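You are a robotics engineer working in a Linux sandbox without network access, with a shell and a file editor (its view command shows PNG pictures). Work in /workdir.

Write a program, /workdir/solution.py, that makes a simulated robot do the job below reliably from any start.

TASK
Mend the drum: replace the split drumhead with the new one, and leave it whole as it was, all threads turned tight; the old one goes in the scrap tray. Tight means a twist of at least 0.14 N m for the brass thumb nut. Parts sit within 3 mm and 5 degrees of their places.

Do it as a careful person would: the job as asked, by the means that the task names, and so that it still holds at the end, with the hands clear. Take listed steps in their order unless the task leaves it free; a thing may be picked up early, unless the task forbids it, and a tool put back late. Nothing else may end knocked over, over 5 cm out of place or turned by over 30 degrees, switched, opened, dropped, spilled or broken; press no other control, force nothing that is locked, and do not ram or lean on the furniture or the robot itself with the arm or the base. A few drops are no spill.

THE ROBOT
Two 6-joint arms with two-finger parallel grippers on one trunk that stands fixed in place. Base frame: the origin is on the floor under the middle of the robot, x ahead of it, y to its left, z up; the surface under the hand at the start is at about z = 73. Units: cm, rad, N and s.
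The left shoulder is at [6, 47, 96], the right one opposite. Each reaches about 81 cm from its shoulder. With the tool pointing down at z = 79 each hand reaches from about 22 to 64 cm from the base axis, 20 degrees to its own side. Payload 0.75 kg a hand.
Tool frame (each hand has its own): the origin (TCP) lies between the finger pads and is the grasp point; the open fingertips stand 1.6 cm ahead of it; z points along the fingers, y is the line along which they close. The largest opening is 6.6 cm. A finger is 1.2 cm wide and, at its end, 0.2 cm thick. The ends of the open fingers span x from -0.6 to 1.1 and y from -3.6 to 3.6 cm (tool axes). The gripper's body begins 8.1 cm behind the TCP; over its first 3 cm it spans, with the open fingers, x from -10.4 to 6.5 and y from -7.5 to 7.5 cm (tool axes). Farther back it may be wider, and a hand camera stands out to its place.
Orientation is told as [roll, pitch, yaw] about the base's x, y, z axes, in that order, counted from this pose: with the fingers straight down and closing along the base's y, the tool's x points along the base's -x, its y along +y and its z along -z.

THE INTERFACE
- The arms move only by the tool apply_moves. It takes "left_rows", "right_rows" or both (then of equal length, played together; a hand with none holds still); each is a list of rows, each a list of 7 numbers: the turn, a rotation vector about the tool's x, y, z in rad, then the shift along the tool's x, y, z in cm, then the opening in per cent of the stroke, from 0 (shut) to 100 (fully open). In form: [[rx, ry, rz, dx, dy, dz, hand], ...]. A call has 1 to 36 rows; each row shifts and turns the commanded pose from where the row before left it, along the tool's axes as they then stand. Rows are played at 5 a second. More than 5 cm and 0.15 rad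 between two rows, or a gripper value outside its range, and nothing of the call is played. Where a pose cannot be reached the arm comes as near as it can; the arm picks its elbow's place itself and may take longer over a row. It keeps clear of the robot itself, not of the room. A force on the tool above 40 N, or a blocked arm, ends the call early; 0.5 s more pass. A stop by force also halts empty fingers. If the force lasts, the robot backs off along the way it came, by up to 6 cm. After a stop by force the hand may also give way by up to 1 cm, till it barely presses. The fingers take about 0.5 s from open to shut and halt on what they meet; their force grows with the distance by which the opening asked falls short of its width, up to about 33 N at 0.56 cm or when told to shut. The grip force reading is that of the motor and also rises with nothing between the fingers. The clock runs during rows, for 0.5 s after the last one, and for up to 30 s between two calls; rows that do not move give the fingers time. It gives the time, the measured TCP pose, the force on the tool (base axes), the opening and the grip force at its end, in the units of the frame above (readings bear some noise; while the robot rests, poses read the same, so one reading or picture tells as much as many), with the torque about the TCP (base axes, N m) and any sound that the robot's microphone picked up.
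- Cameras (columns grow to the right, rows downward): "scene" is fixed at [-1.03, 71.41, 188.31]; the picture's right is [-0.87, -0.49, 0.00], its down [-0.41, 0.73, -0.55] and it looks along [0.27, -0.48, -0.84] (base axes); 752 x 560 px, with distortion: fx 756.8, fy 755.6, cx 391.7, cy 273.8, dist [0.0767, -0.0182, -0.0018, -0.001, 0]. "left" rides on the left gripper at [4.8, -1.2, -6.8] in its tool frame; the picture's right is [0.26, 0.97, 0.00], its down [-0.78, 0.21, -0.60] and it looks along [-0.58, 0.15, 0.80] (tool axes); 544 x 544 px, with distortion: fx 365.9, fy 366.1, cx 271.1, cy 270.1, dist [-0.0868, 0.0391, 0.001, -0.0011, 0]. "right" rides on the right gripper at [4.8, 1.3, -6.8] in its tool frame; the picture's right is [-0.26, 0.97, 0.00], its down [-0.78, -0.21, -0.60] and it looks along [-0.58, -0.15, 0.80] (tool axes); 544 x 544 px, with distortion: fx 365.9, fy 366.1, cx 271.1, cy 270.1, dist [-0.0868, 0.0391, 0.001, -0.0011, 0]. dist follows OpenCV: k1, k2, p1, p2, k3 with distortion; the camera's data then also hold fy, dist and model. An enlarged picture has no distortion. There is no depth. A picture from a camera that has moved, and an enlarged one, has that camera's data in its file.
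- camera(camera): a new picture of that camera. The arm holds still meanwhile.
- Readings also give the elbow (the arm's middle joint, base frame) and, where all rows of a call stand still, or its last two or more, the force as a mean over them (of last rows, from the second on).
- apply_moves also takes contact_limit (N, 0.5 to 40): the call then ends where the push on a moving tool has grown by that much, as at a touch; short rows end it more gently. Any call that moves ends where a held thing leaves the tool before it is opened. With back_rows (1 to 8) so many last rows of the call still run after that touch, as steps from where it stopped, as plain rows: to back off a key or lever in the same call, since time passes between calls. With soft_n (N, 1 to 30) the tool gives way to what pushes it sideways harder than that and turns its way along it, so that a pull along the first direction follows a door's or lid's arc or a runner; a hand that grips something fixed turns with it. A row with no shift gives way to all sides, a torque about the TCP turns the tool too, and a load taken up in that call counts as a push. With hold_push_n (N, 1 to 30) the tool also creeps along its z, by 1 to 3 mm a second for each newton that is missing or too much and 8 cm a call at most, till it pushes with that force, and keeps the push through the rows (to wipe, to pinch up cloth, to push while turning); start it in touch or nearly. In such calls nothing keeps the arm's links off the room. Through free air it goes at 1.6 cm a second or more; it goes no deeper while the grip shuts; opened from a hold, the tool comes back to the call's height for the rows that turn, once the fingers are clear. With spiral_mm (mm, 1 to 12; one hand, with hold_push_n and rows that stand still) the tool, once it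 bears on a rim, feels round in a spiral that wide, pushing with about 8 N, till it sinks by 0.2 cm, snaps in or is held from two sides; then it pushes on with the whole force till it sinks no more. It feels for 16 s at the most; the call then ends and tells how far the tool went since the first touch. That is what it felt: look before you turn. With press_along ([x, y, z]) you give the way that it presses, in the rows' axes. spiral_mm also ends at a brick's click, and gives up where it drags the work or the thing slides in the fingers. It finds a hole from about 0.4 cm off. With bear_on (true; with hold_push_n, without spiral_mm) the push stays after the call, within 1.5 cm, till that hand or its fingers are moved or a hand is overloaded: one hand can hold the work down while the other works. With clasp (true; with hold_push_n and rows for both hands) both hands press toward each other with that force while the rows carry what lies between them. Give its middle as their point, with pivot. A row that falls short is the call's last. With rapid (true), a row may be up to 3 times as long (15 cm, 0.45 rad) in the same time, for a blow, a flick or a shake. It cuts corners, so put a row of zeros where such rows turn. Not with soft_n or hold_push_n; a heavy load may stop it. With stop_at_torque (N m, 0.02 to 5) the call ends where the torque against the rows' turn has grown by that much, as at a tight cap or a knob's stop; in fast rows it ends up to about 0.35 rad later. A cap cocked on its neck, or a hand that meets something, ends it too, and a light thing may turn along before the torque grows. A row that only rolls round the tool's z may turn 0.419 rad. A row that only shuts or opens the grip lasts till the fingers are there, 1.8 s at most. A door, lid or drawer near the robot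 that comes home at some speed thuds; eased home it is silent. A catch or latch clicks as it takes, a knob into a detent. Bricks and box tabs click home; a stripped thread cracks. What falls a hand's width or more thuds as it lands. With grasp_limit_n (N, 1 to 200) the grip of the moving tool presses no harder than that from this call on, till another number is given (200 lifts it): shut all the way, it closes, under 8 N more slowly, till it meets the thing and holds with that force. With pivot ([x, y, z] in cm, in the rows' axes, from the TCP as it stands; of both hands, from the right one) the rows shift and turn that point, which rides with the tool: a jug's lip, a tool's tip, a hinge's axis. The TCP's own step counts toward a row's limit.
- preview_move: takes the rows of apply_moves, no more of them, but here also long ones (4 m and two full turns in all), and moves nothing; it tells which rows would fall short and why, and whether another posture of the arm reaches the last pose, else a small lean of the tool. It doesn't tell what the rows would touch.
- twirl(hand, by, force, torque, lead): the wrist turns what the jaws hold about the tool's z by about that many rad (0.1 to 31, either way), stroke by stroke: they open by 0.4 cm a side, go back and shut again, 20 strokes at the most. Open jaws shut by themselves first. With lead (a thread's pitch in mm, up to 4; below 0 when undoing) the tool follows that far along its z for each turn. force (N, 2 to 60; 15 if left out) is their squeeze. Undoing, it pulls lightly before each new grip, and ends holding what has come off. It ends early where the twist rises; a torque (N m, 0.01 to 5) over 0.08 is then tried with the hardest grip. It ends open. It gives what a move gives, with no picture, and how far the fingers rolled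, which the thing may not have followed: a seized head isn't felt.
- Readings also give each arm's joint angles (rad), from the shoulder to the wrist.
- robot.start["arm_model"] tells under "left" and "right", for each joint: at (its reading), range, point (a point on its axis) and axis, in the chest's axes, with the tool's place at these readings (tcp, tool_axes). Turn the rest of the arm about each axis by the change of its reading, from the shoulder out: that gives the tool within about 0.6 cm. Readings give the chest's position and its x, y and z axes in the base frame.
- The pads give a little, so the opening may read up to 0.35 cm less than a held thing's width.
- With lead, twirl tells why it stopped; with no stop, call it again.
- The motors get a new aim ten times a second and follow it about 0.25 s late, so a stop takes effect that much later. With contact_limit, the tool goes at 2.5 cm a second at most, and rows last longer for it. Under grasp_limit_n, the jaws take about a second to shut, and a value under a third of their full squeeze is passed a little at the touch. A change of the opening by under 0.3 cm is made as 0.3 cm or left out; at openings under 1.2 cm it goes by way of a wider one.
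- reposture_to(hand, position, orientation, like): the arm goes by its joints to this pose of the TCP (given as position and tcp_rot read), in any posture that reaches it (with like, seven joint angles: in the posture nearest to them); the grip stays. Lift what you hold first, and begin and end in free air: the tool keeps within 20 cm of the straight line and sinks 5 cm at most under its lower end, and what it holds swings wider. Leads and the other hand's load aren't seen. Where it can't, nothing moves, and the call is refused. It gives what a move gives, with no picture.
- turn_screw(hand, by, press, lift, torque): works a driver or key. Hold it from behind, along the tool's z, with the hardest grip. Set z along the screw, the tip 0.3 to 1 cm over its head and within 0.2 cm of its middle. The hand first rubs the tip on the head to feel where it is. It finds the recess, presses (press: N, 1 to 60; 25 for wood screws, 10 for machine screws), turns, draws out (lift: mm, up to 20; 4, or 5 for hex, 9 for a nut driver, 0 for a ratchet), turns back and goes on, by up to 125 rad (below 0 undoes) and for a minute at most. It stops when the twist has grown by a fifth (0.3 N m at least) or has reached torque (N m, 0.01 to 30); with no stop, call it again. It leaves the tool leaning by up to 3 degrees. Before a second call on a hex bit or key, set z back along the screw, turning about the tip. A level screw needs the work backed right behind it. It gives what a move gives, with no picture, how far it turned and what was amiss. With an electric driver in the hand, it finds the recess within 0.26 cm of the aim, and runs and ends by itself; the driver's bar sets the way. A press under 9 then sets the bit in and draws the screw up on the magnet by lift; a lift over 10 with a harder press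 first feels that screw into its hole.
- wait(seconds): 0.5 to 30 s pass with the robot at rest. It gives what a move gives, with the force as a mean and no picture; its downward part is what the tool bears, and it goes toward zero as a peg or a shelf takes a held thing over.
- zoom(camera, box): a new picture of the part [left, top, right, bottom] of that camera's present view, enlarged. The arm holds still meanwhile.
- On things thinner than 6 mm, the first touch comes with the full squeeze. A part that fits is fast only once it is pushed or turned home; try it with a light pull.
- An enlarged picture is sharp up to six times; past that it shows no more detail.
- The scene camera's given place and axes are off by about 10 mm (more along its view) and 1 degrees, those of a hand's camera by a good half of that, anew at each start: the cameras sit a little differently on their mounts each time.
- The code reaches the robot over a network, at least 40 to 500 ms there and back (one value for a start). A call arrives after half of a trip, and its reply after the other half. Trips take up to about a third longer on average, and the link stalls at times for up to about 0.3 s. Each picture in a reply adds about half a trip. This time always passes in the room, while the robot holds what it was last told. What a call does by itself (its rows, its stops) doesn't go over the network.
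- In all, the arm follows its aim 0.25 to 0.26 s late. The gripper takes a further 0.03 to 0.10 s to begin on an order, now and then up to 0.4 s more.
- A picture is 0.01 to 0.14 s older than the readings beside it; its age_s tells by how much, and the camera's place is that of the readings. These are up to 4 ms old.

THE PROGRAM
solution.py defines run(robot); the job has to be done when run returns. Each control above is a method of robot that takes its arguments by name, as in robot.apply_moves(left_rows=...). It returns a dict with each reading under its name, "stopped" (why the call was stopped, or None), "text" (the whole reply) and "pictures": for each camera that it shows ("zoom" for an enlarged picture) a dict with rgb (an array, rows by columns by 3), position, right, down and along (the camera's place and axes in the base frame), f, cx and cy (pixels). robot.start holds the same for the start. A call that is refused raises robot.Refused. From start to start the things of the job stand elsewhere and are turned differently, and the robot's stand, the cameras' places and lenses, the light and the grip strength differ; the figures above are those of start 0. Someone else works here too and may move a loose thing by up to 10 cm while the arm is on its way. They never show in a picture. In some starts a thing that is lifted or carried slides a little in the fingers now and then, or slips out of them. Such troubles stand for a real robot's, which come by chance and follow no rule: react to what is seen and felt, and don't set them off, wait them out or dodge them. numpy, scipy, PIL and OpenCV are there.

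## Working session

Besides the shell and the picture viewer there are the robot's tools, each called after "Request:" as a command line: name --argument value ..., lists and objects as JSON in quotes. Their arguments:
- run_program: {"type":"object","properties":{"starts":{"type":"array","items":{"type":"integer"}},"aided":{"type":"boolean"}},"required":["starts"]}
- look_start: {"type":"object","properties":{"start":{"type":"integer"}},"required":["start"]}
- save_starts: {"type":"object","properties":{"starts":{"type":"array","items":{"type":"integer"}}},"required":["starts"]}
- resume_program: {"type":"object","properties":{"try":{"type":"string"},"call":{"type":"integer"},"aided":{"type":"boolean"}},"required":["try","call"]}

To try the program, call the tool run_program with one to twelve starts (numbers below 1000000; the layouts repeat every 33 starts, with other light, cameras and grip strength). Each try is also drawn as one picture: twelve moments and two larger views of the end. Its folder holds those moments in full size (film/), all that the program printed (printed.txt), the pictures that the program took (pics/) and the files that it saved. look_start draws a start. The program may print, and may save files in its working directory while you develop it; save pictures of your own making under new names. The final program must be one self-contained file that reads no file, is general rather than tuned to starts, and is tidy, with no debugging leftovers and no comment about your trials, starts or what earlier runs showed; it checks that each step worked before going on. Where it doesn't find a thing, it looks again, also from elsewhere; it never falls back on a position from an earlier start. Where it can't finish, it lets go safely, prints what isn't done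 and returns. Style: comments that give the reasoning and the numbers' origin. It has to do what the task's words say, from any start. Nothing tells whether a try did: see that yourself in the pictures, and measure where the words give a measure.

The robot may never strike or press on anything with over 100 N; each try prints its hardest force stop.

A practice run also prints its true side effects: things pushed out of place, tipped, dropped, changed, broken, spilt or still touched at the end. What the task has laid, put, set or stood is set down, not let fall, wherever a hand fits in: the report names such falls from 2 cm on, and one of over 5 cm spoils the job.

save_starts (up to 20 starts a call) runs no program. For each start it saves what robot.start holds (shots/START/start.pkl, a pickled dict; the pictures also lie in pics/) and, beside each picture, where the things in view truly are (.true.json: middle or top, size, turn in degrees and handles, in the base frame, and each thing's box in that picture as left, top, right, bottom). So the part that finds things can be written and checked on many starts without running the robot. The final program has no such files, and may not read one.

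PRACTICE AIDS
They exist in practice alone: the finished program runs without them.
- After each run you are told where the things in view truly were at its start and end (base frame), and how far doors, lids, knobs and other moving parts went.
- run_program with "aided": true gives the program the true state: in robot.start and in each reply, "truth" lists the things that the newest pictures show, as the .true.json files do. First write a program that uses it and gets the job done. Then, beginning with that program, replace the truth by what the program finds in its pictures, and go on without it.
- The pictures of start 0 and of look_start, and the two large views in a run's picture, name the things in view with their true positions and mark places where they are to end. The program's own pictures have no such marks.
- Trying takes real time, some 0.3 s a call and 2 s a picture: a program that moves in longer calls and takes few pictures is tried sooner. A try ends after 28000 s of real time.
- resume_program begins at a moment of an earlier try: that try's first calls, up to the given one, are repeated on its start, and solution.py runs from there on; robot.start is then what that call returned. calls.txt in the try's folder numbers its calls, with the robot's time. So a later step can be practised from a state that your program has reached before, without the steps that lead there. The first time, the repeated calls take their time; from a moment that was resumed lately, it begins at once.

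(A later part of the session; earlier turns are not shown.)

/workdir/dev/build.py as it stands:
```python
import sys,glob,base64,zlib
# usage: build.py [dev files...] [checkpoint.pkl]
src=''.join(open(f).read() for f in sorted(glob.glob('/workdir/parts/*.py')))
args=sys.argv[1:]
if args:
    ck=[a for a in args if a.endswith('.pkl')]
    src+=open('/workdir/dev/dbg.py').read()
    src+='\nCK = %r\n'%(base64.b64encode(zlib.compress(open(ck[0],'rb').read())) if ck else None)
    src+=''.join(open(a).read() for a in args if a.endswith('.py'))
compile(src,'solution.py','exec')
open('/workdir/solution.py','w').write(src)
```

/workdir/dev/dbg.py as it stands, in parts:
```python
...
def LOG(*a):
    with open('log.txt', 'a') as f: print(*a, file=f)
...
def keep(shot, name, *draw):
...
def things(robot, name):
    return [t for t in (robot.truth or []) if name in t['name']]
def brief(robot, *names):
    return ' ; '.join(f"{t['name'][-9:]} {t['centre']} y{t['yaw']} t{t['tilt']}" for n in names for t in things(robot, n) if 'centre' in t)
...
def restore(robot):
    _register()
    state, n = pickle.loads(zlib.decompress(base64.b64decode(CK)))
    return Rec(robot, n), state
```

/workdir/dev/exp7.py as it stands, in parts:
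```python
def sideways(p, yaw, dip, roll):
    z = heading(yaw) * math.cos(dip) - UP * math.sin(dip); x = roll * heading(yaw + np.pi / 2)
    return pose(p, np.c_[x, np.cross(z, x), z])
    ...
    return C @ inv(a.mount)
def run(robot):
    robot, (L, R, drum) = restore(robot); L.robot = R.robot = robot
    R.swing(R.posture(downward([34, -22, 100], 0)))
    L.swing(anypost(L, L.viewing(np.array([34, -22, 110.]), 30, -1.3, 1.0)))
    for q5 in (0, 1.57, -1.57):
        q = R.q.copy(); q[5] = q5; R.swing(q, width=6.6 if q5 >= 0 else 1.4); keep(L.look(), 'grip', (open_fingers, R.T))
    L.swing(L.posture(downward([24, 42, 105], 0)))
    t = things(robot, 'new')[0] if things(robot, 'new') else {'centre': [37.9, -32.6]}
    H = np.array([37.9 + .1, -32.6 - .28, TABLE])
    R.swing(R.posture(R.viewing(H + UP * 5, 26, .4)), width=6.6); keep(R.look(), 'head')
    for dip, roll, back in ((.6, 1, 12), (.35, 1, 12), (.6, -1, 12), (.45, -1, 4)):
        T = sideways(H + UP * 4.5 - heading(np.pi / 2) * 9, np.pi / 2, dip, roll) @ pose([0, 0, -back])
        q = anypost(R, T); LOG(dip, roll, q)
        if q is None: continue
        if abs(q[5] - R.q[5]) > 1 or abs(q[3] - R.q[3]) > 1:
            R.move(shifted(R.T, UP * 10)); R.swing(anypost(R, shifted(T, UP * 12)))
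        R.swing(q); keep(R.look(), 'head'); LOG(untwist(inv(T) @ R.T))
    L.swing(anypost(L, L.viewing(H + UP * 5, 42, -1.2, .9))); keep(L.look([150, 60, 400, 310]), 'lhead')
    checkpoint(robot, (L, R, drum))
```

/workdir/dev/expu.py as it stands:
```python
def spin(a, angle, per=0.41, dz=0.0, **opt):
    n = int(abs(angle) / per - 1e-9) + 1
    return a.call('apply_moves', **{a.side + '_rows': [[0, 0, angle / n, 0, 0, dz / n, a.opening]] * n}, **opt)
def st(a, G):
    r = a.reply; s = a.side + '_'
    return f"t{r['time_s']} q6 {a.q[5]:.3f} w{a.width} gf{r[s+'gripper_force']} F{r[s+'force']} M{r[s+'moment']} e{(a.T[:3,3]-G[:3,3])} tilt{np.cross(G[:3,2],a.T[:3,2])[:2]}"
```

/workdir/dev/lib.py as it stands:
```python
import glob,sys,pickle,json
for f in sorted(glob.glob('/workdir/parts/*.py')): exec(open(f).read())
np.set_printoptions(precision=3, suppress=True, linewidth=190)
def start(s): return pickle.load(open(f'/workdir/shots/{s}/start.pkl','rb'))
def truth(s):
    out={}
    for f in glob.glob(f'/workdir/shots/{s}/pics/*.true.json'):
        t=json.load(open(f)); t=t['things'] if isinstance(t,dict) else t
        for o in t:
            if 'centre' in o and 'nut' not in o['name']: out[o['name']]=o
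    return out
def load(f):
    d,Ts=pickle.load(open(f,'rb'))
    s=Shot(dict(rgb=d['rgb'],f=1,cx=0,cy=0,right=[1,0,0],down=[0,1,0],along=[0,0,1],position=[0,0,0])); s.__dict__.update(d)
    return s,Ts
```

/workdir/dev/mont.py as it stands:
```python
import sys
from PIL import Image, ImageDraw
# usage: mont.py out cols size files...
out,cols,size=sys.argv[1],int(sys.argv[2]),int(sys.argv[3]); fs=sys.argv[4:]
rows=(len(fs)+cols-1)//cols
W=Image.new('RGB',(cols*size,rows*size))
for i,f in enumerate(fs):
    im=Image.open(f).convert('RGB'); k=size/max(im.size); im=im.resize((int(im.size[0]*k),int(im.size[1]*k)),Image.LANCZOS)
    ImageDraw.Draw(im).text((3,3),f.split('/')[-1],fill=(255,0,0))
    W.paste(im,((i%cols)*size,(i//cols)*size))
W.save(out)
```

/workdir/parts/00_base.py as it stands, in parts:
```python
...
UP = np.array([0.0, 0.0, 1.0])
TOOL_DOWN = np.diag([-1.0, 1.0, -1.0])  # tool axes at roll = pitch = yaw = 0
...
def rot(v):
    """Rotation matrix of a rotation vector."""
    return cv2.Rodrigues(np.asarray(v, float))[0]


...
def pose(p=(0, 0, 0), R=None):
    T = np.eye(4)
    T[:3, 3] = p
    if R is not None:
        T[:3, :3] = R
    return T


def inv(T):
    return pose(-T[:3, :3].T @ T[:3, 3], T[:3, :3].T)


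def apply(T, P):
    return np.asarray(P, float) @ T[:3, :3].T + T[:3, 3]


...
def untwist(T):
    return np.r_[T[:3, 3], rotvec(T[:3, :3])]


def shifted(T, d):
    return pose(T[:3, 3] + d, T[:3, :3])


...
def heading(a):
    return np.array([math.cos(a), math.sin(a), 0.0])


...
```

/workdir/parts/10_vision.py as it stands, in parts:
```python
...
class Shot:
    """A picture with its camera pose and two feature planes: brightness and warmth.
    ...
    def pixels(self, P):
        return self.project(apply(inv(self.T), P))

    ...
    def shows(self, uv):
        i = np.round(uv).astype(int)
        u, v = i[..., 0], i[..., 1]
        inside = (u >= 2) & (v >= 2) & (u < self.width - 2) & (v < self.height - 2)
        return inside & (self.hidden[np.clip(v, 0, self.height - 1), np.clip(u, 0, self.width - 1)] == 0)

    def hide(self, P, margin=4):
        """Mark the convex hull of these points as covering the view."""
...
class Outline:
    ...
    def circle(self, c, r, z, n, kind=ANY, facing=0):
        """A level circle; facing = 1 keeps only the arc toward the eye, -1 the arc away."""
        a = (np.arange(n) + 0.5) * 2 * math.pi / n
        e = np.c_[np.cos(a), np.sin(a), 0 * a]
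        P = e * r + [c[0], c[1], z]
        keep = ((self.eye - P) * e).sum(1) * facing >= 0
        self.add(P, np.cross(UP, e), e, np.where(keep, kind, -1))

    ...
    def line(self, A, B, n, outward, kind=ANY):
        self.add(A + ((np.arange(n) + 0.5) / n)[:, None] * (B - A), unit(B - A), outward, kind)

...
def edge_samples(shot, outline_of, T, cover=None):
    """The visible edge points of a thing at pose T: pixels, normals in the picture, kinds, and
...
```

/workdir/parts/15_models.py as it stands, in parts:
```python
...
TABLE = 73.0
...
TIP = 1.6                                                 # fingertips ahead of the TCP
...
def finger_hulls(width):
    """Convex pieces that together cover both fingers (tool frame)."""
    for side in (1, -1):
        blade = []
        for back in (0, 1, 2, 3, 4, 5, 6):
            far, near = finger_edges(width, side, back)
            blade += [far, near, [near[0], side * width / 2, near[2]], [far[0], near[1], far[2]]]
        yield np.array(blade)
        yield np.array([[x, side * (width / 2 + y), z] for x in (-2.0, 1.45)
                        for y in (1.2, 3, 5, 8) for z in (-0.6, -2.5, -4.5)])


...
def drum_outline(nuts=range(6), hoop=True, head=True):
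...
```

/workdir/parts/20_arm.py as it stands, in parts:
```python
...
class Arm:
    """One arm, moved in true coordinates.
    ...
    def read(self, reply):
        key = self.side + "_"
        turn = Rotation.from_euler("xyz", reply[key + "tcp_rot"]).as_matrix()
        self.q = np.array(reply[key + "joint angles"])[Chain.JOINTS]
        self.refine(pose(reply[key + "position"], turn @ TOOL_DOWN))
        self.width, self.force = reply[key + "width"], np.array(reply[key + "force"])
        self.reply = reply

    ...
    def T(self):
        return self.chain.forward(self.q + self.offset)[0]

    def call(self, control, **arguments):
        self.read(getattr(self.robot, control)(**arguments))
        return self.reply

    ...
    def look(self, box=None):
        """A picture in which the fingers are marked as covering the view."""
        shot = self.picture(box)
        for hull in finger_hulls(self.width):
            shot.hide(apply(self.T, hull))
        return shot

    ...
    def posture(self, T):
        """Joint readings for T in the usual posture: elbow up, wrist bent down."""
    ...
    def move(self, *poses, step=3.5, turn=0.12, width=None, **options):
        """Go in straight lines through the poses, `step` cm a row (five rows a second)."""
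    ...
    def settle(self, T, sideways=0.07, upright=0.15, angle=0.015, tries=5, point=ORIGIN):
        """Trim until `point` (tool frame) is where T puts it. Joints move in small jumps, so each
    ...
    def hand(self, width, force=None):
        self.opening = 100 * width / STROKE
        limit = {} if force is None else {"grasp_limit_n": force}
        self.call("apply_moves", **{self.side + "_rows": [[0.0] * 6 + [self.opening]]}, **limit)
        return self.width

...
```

View /workdir/dev/m0.png

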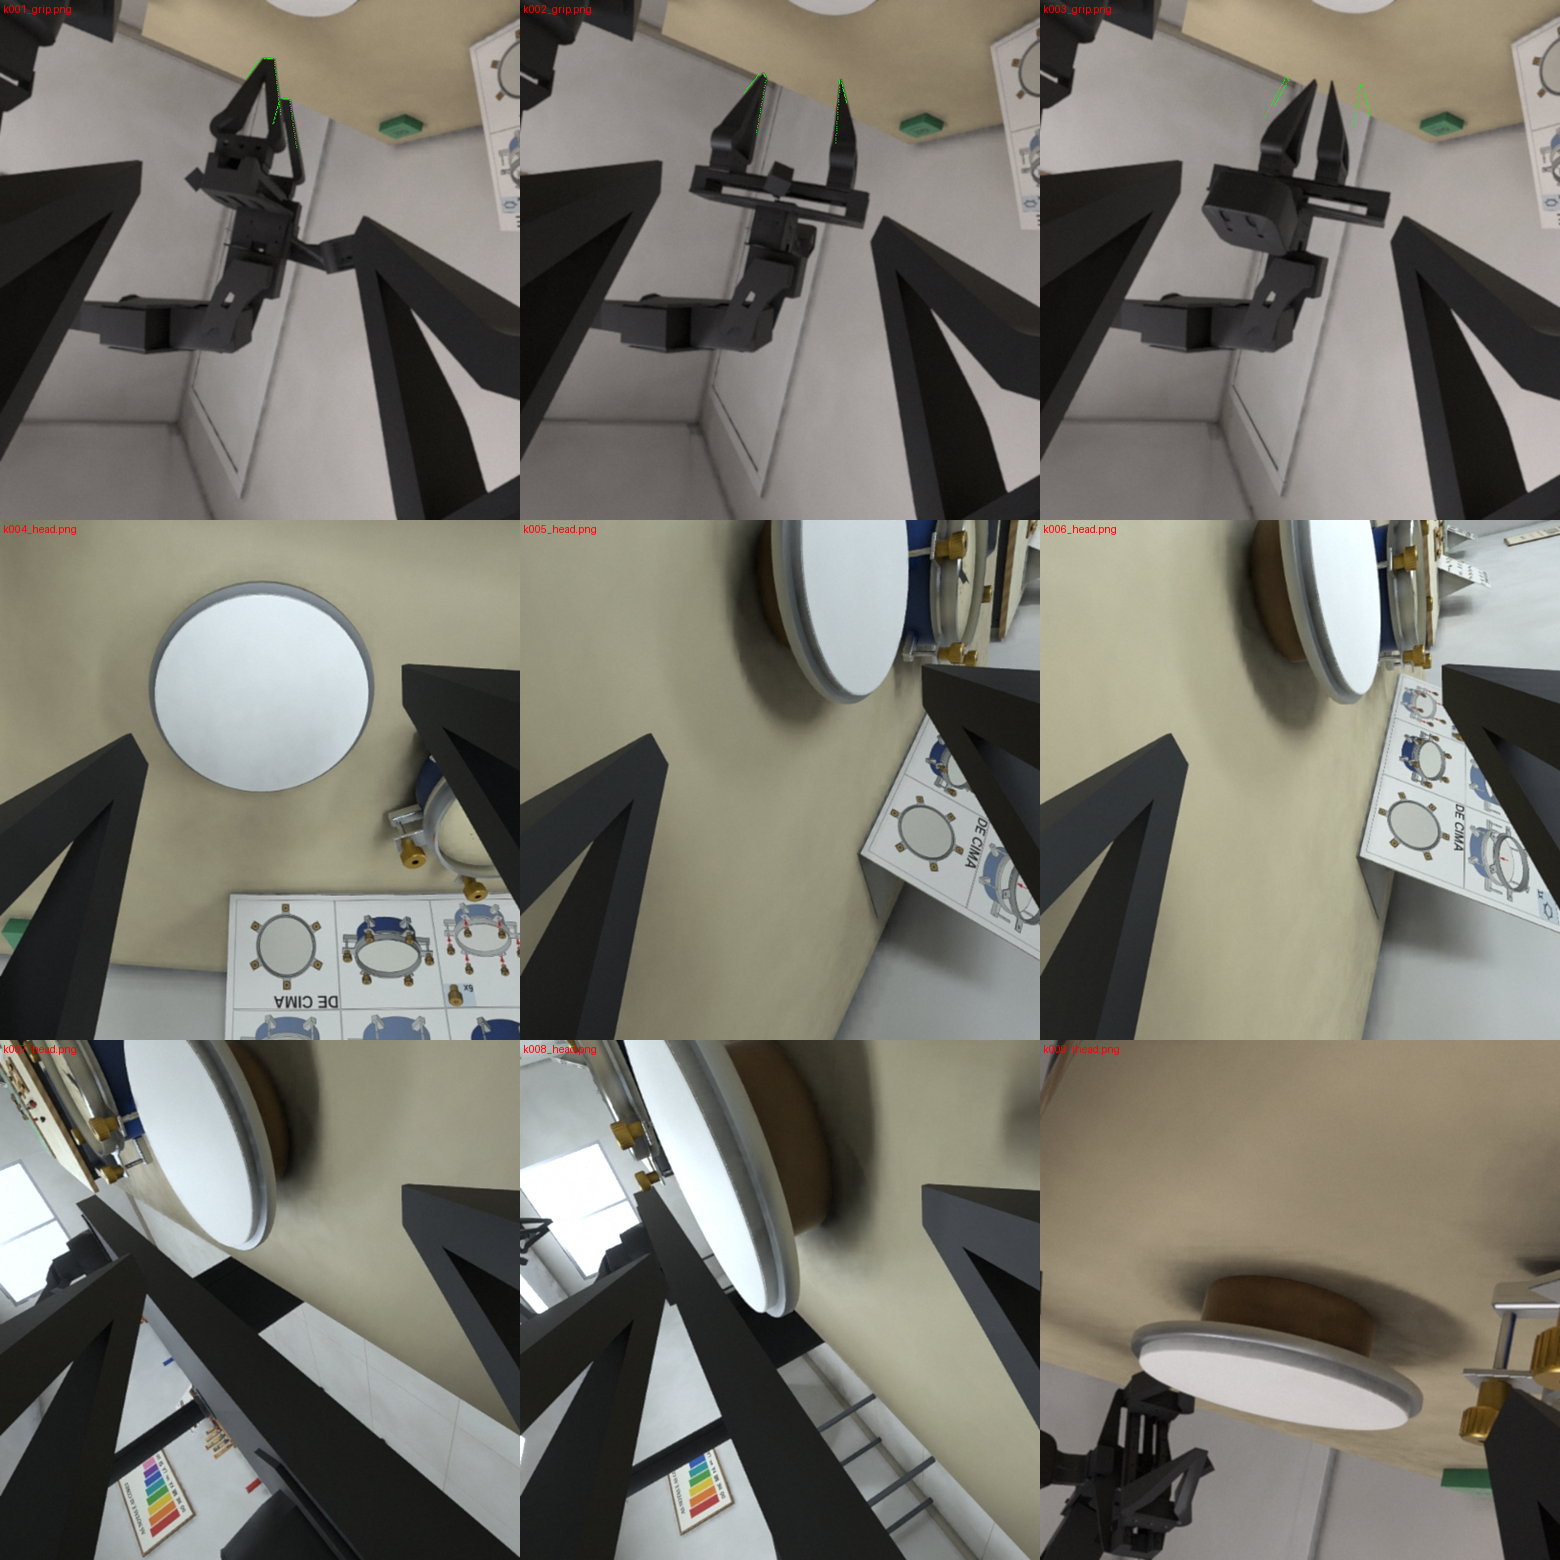

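```bash
cd /workdir; cat > dev/t1.py <<'EOF'
exec(open('dev/lib.py').read())
ims=[]
for n,plane in((1,'xz'),(2,'yz'),(3,'yz')):
    s,(T,)=load(f'runs/016_start3/k00{n}_grip.pkl')
    k=18; a=np.arange(-17,17,1/k); z=np.arange(-28,4,1/k); A,Z=np.meshgrid(a,z)
    P=np.stack([A,0*A,Z] if plane=='xz' else [0*A,A,Z],-1)
    im=cv2.remap((255*(s.rgb[:,:,::-1]/255.)**.5).astype(np.uint8),s.pixels(apply(T,P)).astype(np.float32),None,cv2.INTER_CUBIC)
    for v in range(-15,17,5): cv2.line(im,(int((v+17)*k),0),(int((v+17)*k),999),(0,0,255),1)
    for v in range(-25,4,5): cv2.line(im,(0,int((v+28)*k)),(999,int((v+28)*k)),(0,0,255),1)
    print(apply(inv(T),s.T[:3,3]))
    ims.append(im)
cv2.imwrite('dev/v.png',np.hstack(ims))
ims=[]
for n in (4,5,8):
    s,_=load(f'runs/016_start3/k00{n}_head.pkl'); im=cv2.resize(s.rgb[:,:,::-1],None,fx=3,fy=3,interpolation=cv2.INTER_CUBIC)
    a=np.linspace(0,2*np.pi,120)
    for r,z,c in((8.37,3.8,(0,0,255)),(8.37,4.5,(0,255,0)),(7.72,5.2,(255,0,0))):
        for u in s.pixels(np.c_[38+r*np.cos(a),-32.88+r*np.sin(a),73+z+0*a]): cv2.circle(im,(int(u[0]*3+1),int(u[1]*3+1)),1,c,-1)
    ims.append({4:im[100:1000,420:1220],5:im[:900,650:1450],8:im[:900,200:1000]}[n])
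cv2.imwrite('dev/m1.png',np.hstack(ims))
EOF
python3 dev/t1.py
```

```text
[ -9.076  28.372 -12.891]
[ 28.52    8.641 -12.959]
[-28.471  -8.5   -12.981]
```

View /workdir/dev/v.png

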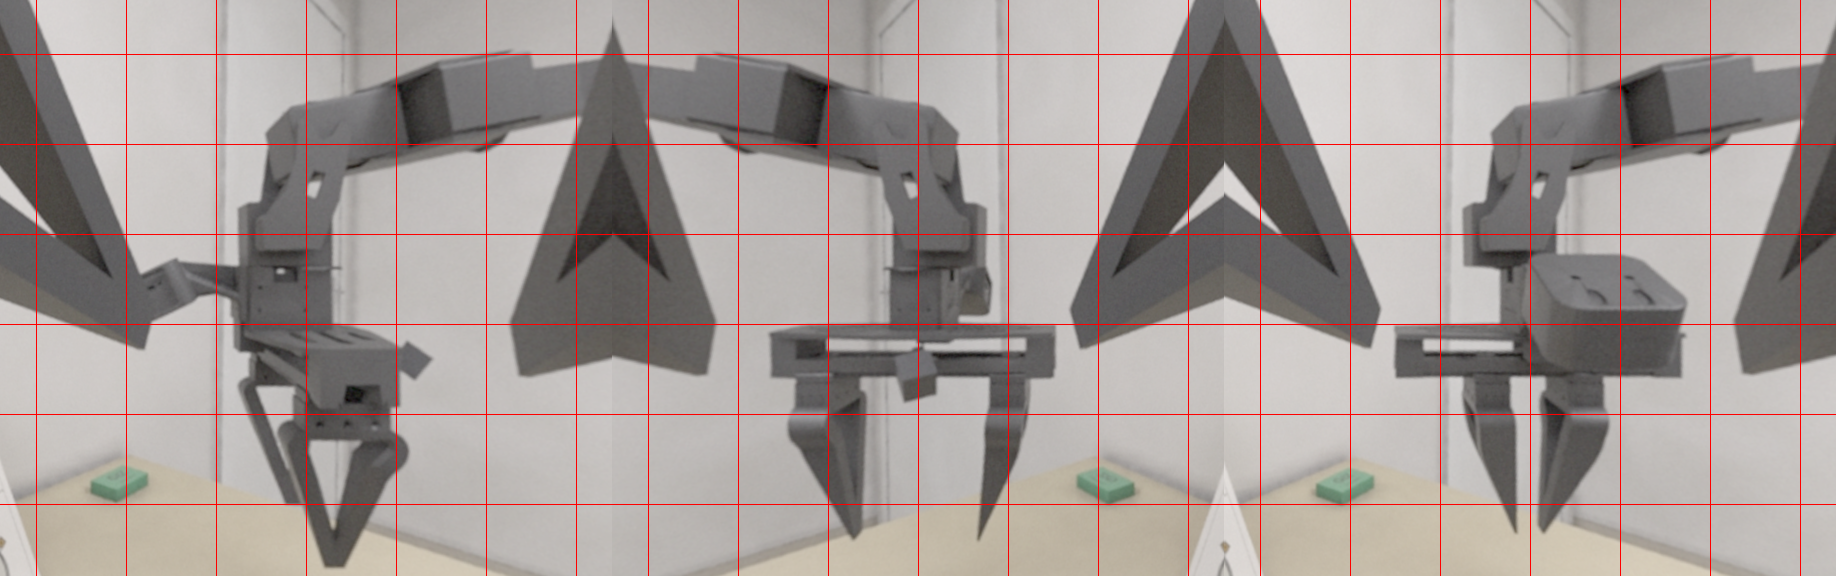

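View /workdir/dev/m1.png

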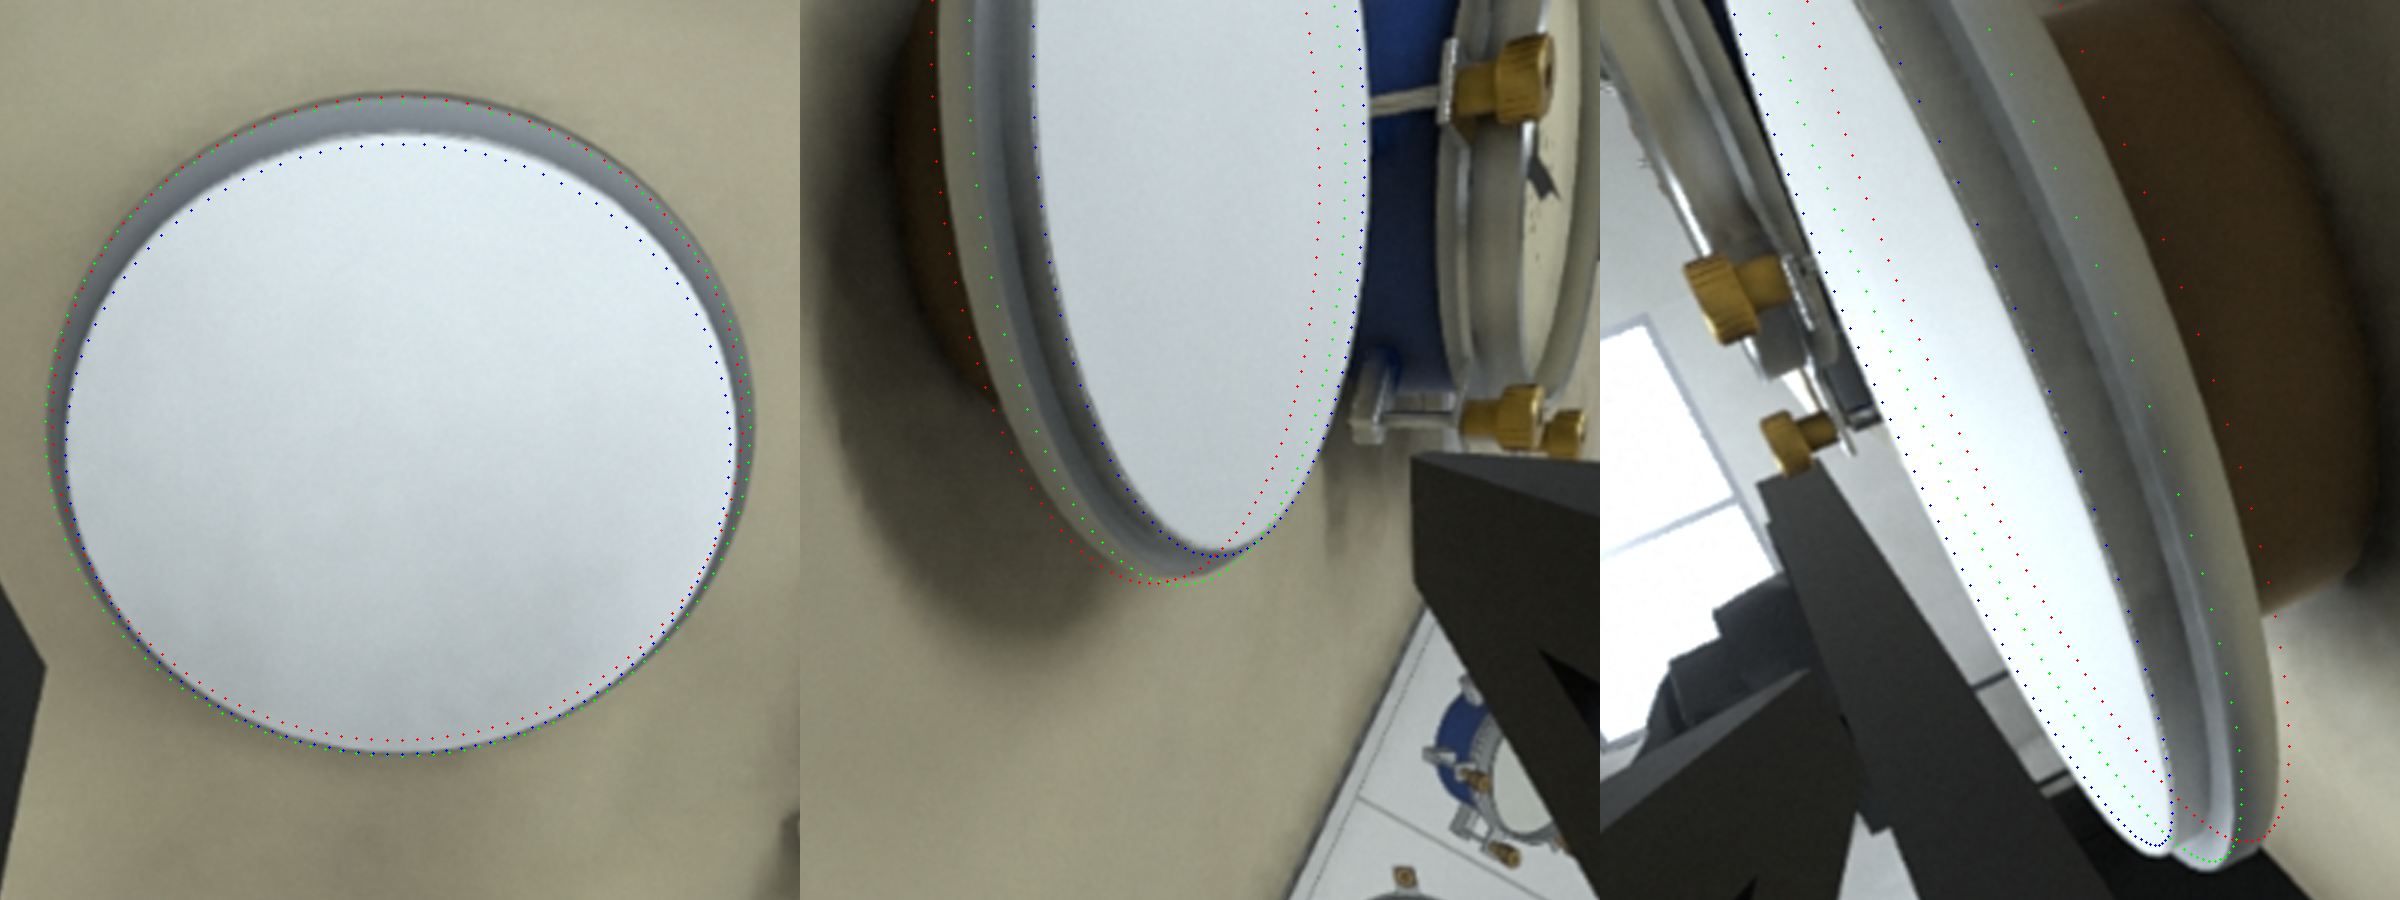

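```bash
cd /workdir; python3 - <<'EOF'
s=open('dev/exp7.py').read()
open('dev/expu.py','a').write(s[:s.index('def run(robot)')])
EOF
cat > dev/exp8.py <<'EOF'
def run(robot):
    robot, (L, R, drum) = restore(robot); L.robot = R.robot = robot
    def tr():
        keep(L.look([150, 110, 400, 360]), 'l'); return brief(robot, 'new')
    tr()
    for dip, d, F in ((.42, .6, 12), (.42, .6, 200), (.6, .7, 12), (.6, .7, 200), (.78, .8, 20)):
        t = things(robot, 'new')[0]
        if t['tilt'] > 2 or t['centre'][2] < 77: break
        H = np.array([t['centre'][0] + .08, t['centre'][1] - .3, TABLE + 3.8]); yaw = np.pi / 2
        K = H - heading(yaw) * 8.37; a = heading(yaw) * math.cos(dip) - UP * math.sin(dip); u = heading(yaw) * math.sin(dip) + UP * math.cos(dip)
        w = (1.4 + d * math.sin(dip)) / math.cos(dip)
        G = sideways(K + (d - TIP) * a + w / 2 * u, yaw, dip, -1)
        R.move(shifted(G, -heading(yaw) * 3), width=w + 1.6); R.move(G, step=.6); ok = R.settle(G, .08, .1)
        LOG('---', dip, d, F, ok, untwist(inv(G) @ R.T), 'w expected', round(w, 2), tr())
        R.hand(0, F); LOG('grip', R.width, R.reply['right_gripper_force'], untwist(inv(G) @ R.T), tr())
        s = R.move(shifted(G, UP * 5), step=.6); LOG('lift', s, R.width, tr())
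        R.call('wait', seconds=6); LOG('wait', R.width, tr())
        if R.width < .2: break
        s = R.move(G, step=.6); R.settle(G, .1, .1); LOG('down', s, R.width, tr())
        R.hand(w + 1.6); R.move(shifted(G, -heading(yaw) * 3), step=1); LOG('off', tr())
EOF
python3 dev/build.py dev/expu.py dev/exp8.py runs/016_start3/ck0053.pkl
```

```text
(no output)
```

Request:
resume_program --try "016_start3" --call 53 --aided true

```text
start 3: the program ran to its end; ended at 188 s after 63 calls; force stops 0; side effects: none; picture: runs/017_start3/film.png
truly, at the start (base frame, cm): blue drum shell middle [44.1, -7.5, 76.2], turned -86.0 degrees; drum hoop middle [44.1, -7.5, 79.0], turned -86.0 degrees; new drumhead middle [37.9, -32.6, 77.5], turned -115.0 degrees; brass thumb nut middle [49.9, -16.1, 79.5], turned -86.0 degrees; brass thumb nut middle [54.4, -6.8, 79.5], turned -86.0 degrees; brass thumb nut middle [48.6, 1.8, 79.5], turned -86.0 degrees; brass thumb nut middle [38.2, 1.1, 79.5], turned -86.0 degrees; brass thumb nut middle [33.7, -8.2, 79.5], turned -86.0 degrees; brass thumb nut middle [39.5, -16.9, 79.5], turned -86.0 degrees; split drumhead middle [44.1, -7.5, 78.0], turned -86.0 degrees; drum scrap top [38.0, 30.3, 73.4], turned -92.0 degrees; scrap tray middle [38.0, 30.3, 74.4], turned -92.0 degrees
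truly, at the end (base frame, cm): blue drum shell middle [44.1, -7.5, 76.2], turned -86.0 degrees; drum hoop middle [44.1, -7.5, 79.0], turned -86.0 degrees; new drumhead middle [38.1, -28.9, 77.7], turned -119.0 degrees; brass thumb nut middle [49.9, -16.1, 79.5], turned -86.0 degrees; brass thumb nut middle [54.4, -6.8, 79.5], turned -86.0 degrees; brass thumb nut middle [48.6, 1.8, 79.5], turned -86.0 degrees; brass thumb nut middle [38.2, 1.1, 79.5], turned -86.0 degrees; brass thumb nut middle [33.7, -8.2, 79.5], turned -86.0 degrees; brass thumb nut middle [39.5, -16.9, 79.5], turned -86.0 degrees; split drumhead middle [44.1, -7.5, 78.0], turned -86.0 degrees; drum scrap top [38.0, 30.3, 73.4], turned -92.0 degrees; round wooden rest middle [37.8, -31.8, 75.5], turned -114.0 degrees; scrap tray middle [38.0, 30.3, 74.4], turned -92.0 degrees
```

```bash
cd /workdir; cat runs/017_start3/log.txt | cut -c1-200; rm -f runs/017_start3/k001*; python3 dev/mont.py dev/m0.png 6 300 runs/017_start3/k0*.png
```

```text
--- 0.42 0.6 12 True [ 0.035 -0.023 -0.06   0.002 -0.    -0.005] w expected 1.8  drumhead [37.9, -32.6, 77.5] y-115.0 t0
grip 1.64 9.8 [-0.015 -0.062 -0.023  0.002 -0.    -0.007]  drumhead [37.9, -32.6, 77.5] y-115.0 t0
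lift None 1.32  drumhead [37.8, -32.7, 80.0] y-116.0 t18
wait 1.32  drumhead [37.7, -32.6, 80.0] y-116.0 t18
   call 65 apply_moves | stopped in row 9 (right hand): the held thing left the tool; the commanded pose is now the measured one | stopped in row 9 (right hand): the held thing left the tool; the comm
down stopped in row 9 (right hand): the held thing left the tool; the commanded pose is now the measured one 0.0  drumhead [38.2, -31.6, 77.5] y-117.0 t0
off  drumhead [38.2, -31.6, 77.5] y-117.0 t0
--- 0.42 0.6 200 True [ 0.018 -0.092 -0.003 -0.     0.005  0.004] w expected 1.8  drumhead [38.2, -31.6, 77.5] y-117.0 t0
grip 1.6 33.1 [ 0.018 -0.097 -0.017 -0.     0.005  0.004]  drumhead [38.2, -31.6, 77.5] y-117.0 t0
lift None 1.28  drumhead [38.0, -31.7, 79.7] y-119.0 t19
wait 1.28  drumhead [38.0, -31.7, 79.7] y-119.0 t20
   call 84 apply_moves | stopped in row 9 (right hand): the held thing left the tool; the commanded pose is now the measured one | stopped in row 9 (right hand): the held thing left the tool; the comm
down stopped in row 9 (right hand): the held thing left the tool; the commanded pose is now the measured one 0.0  drumhead [38.4, -30.7, 77.5] y-118.0 t0
off  drumhead [38.4, -30.7, 77.5] y-118.0 t0
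--- 0.6 0.7 12 False [ 0.084 -0.004  0.003 -0.01   0.005 -0.004] w expected 2.18  drumhead [38.4, -30.7, 77.5] y-118.0 t0
grip 2.04 9.2 [ 0.094 -0.074  0.016 -0.009  0.006 -0.006]  drumhead [38.4, -30.7, 77.5] y-118.0 t0
lift None 1.44  drumhead [38.1, -31.1, 78.9] y-120.0 t24
wait 1.44  drumhead [38.1, -31.1, 78.9] y-120.0 t24
   call 107 apply_moves | stopped in row 8 (right hand): the held thing left the tool; the commanded pose is now the measured one | stopped in row 8 (right hand): the held thing left the tool; the com
down stopped in row 8 (right hand): the held thing left the tool; the commanded pose is now the measured one 0.0  drumhead [37.5, -30.5, 79.7] y-112.0 t18
off  drumhead [38.1, -28.9, 77.7] y-119.0 t7
```

View /workdir/dev/m0.png

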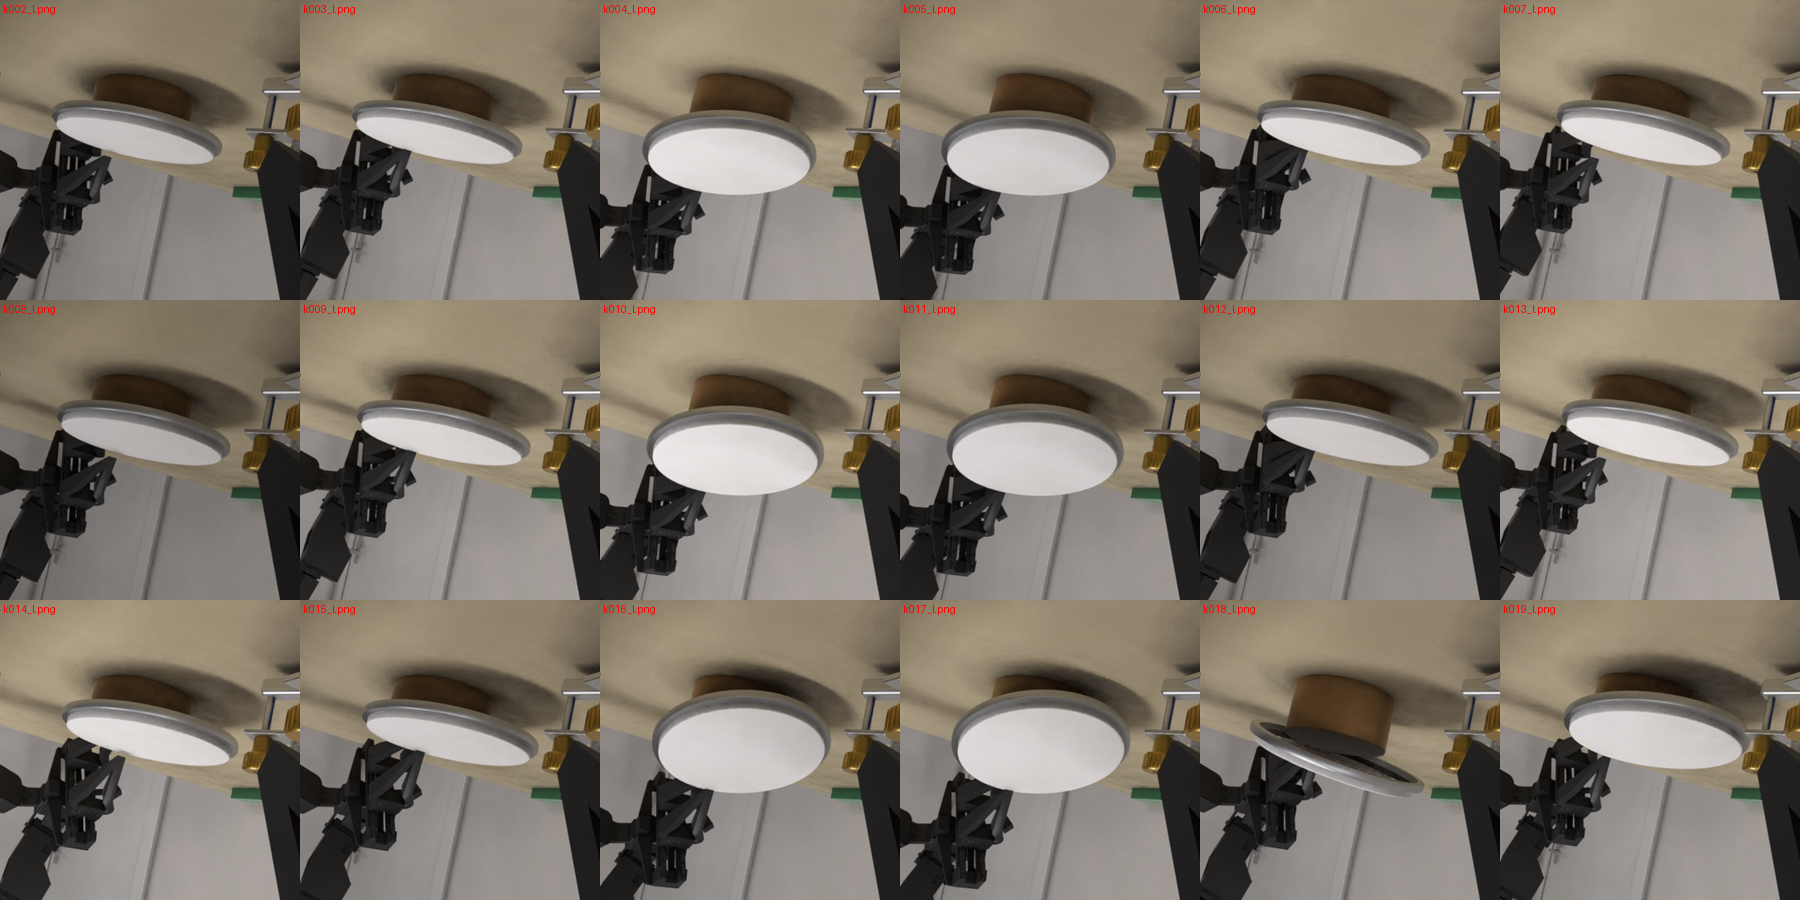

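```bash
cd /workdir; cat > dev/t2.py <<'EOF'
exec(open('dev/lib.py').read())
ims=[]
for f in ['runs/014_start3/k001_own.pkl','runs/013_start3/k003_own.pkl','runs/009_start3/k014_tw.pkl','runs/016_start3/k004_head.pkl','runs/009_start3/k013_pre.pkl','runs/016_start3/k002_grip.pkl']:
    s,Ts=load(f); im=(255*(s.rgb[:,:,::-1]/255.)**.7).astype(np.uint8)
    c,_=cv2.findContours(s.hidden,cv2.RETR_LIST,cv2.CHAIN_APPROX_NONE); cv2.drawContours(im,c,-1,(0,0,255),1)
    if 'own' in f and Ts:
        for u in edge_samples(s,drum_outline(),Ts[0])[0]: cv2.circle(im,tuple(np.round(u).astype(int)),1,(0,255,0),-1)
    ims.append(im)
cv2.imwrite('dev/v.png',np.vstack([np.hstack(ims[:3]),np.hstack(ims[3:])]))
EOF
python3 dev/t2.py && echo ok
```

```text
ok
```

View /workdir/dev/v.png

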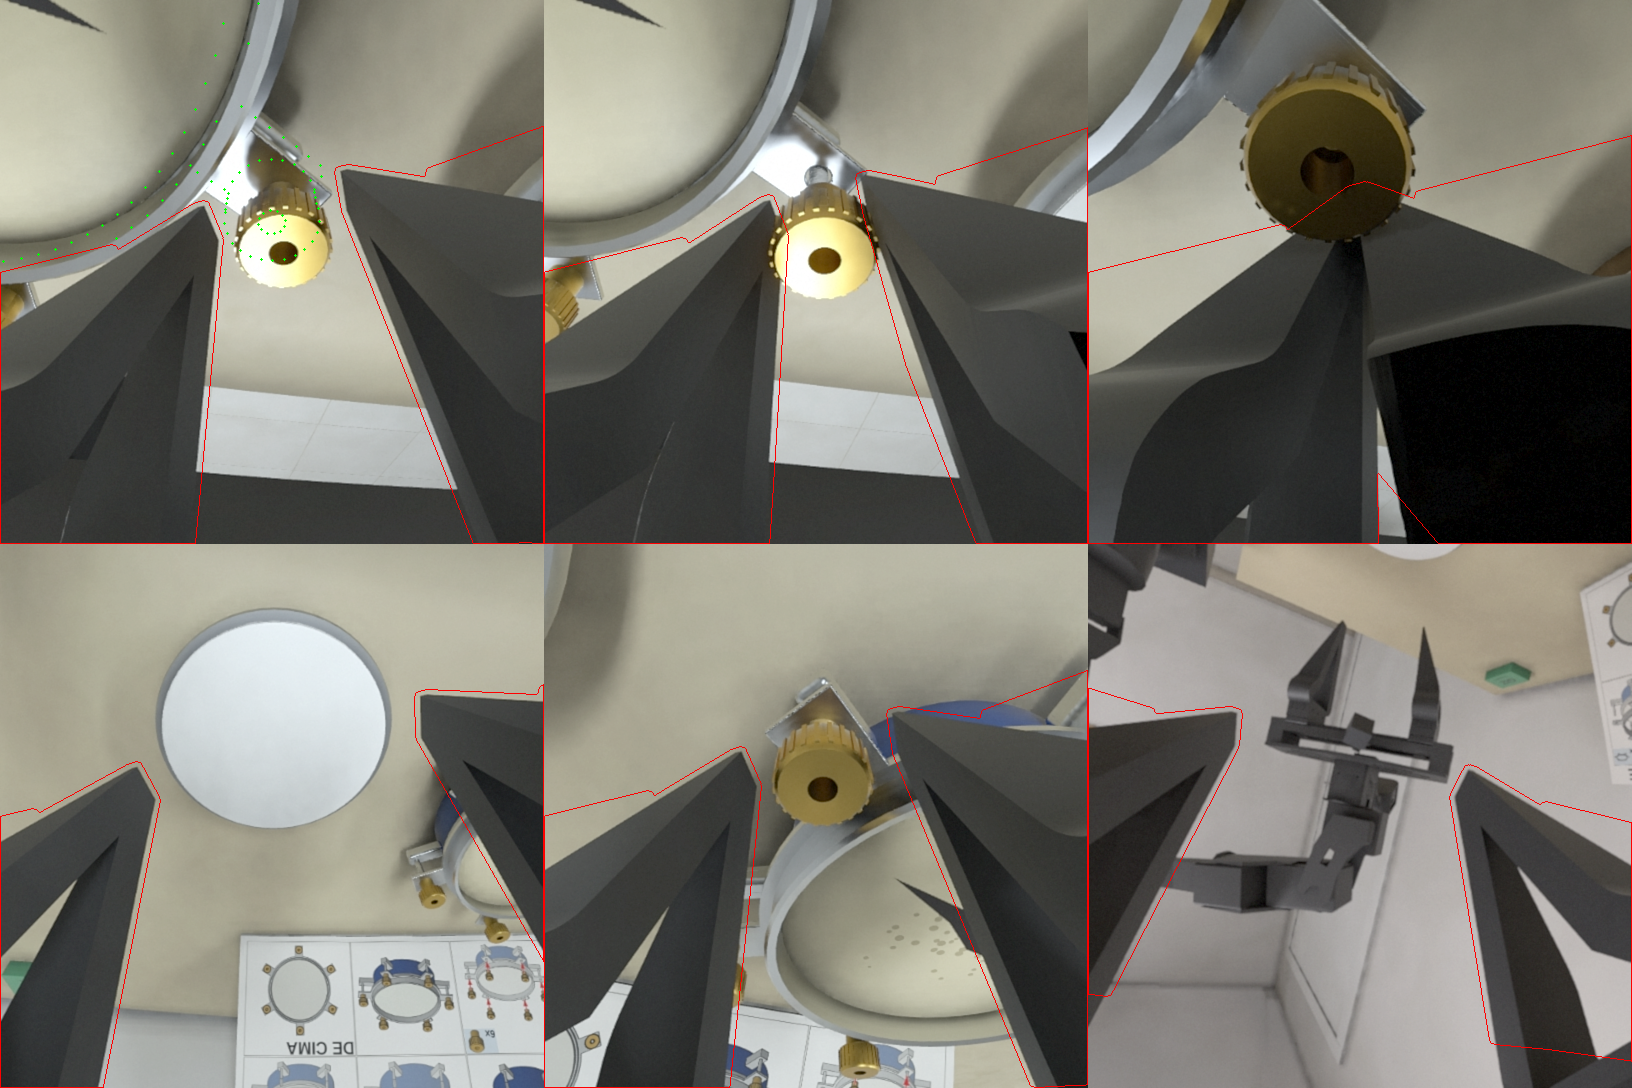

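```bash
cd /workdir; python3 - <<'EOF'
s=open('parts/15_models.py').read()
s=s.replace("for y in (1.2, 3, 5, 8) for z in (-0.6, -2.5, -4.5)])","for y in (1.2, 3, 5, 8) for z in (-0.6, -2.5, -4.5, -6)])")
s=s.replace("for back in (0, 1, 2, 3, 4, 5, 6):","for back in range(9):")
open('parts/15_models.py','w').write(s)
EOF
cat > dev/t3.py <<'EOF'
exec(open('dev/lib.py').read())
st=start(3); arms=[Arm(None,s,st) for s in('left','right')]
xs=np.arange(85,10,-.25); ys=np.arange(80,-85,-.25)
P=np.stack([*np.meshgrid(xs,ys,indexing='ij'),np.full((len(xs),len(ys)),73.)],-1)
ims=[]
for views in ([(1.0,36,0,.0),(.5,33,0,0),(-.05,33,0,0),(1.0,44,0,.35),(.5,40,0,.35),(-.05,40,0,.35)],
              [(1.05,30,0,.0),(.1,22,0,0),(.85,42,0,.2),(.1,38,0,.2)],
              [(1.1,28,0,.05),(.2,20,0,0.05),(.8,40,0,.25),(.0,36,0,.25)]):
    n=np.zeros(P.shape[:2])
    for a in arms:
        for b,r,roll,tilt in views:
            b=-a.sign*b; p=a.chain.shoulder*[1,1,0]+heading(b)*r+UP*112
            T=pose(p,rot(UP*b)@rot([0,-tilt,0])@rot(UP*roll)@TOOL_DOWN); q=a.posture(T)
            if q is None: print('no',b,r); continue
            s=Shot(st['pictures'][a.side]); s.T=T@a.mount
            for h in finger_hulls(6.6): s.hide(apply(T,h))
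            n+=s.shows(s.pixels(P))
    im=cv2.applyColorMap((np.minimum(n,4)*60).astype(np.uint8),cv2.COLORMAP_VIRIDIS)
    px=lambda x,y:(int((80-y)*4),int((85-x)*4))
    for y in(47,-47): cv2.circle(im,px(6,y),58*4,(0,0,255),1)
    cv2.line(im,px(20,80),px(20,-85),(255,255,255),1)
    ims.append(im)
cv2.imwrite('dev/v.png',np.vstack(ims))
EOF
python3 dev/t3.py && echo ok
```

```text
ok
```

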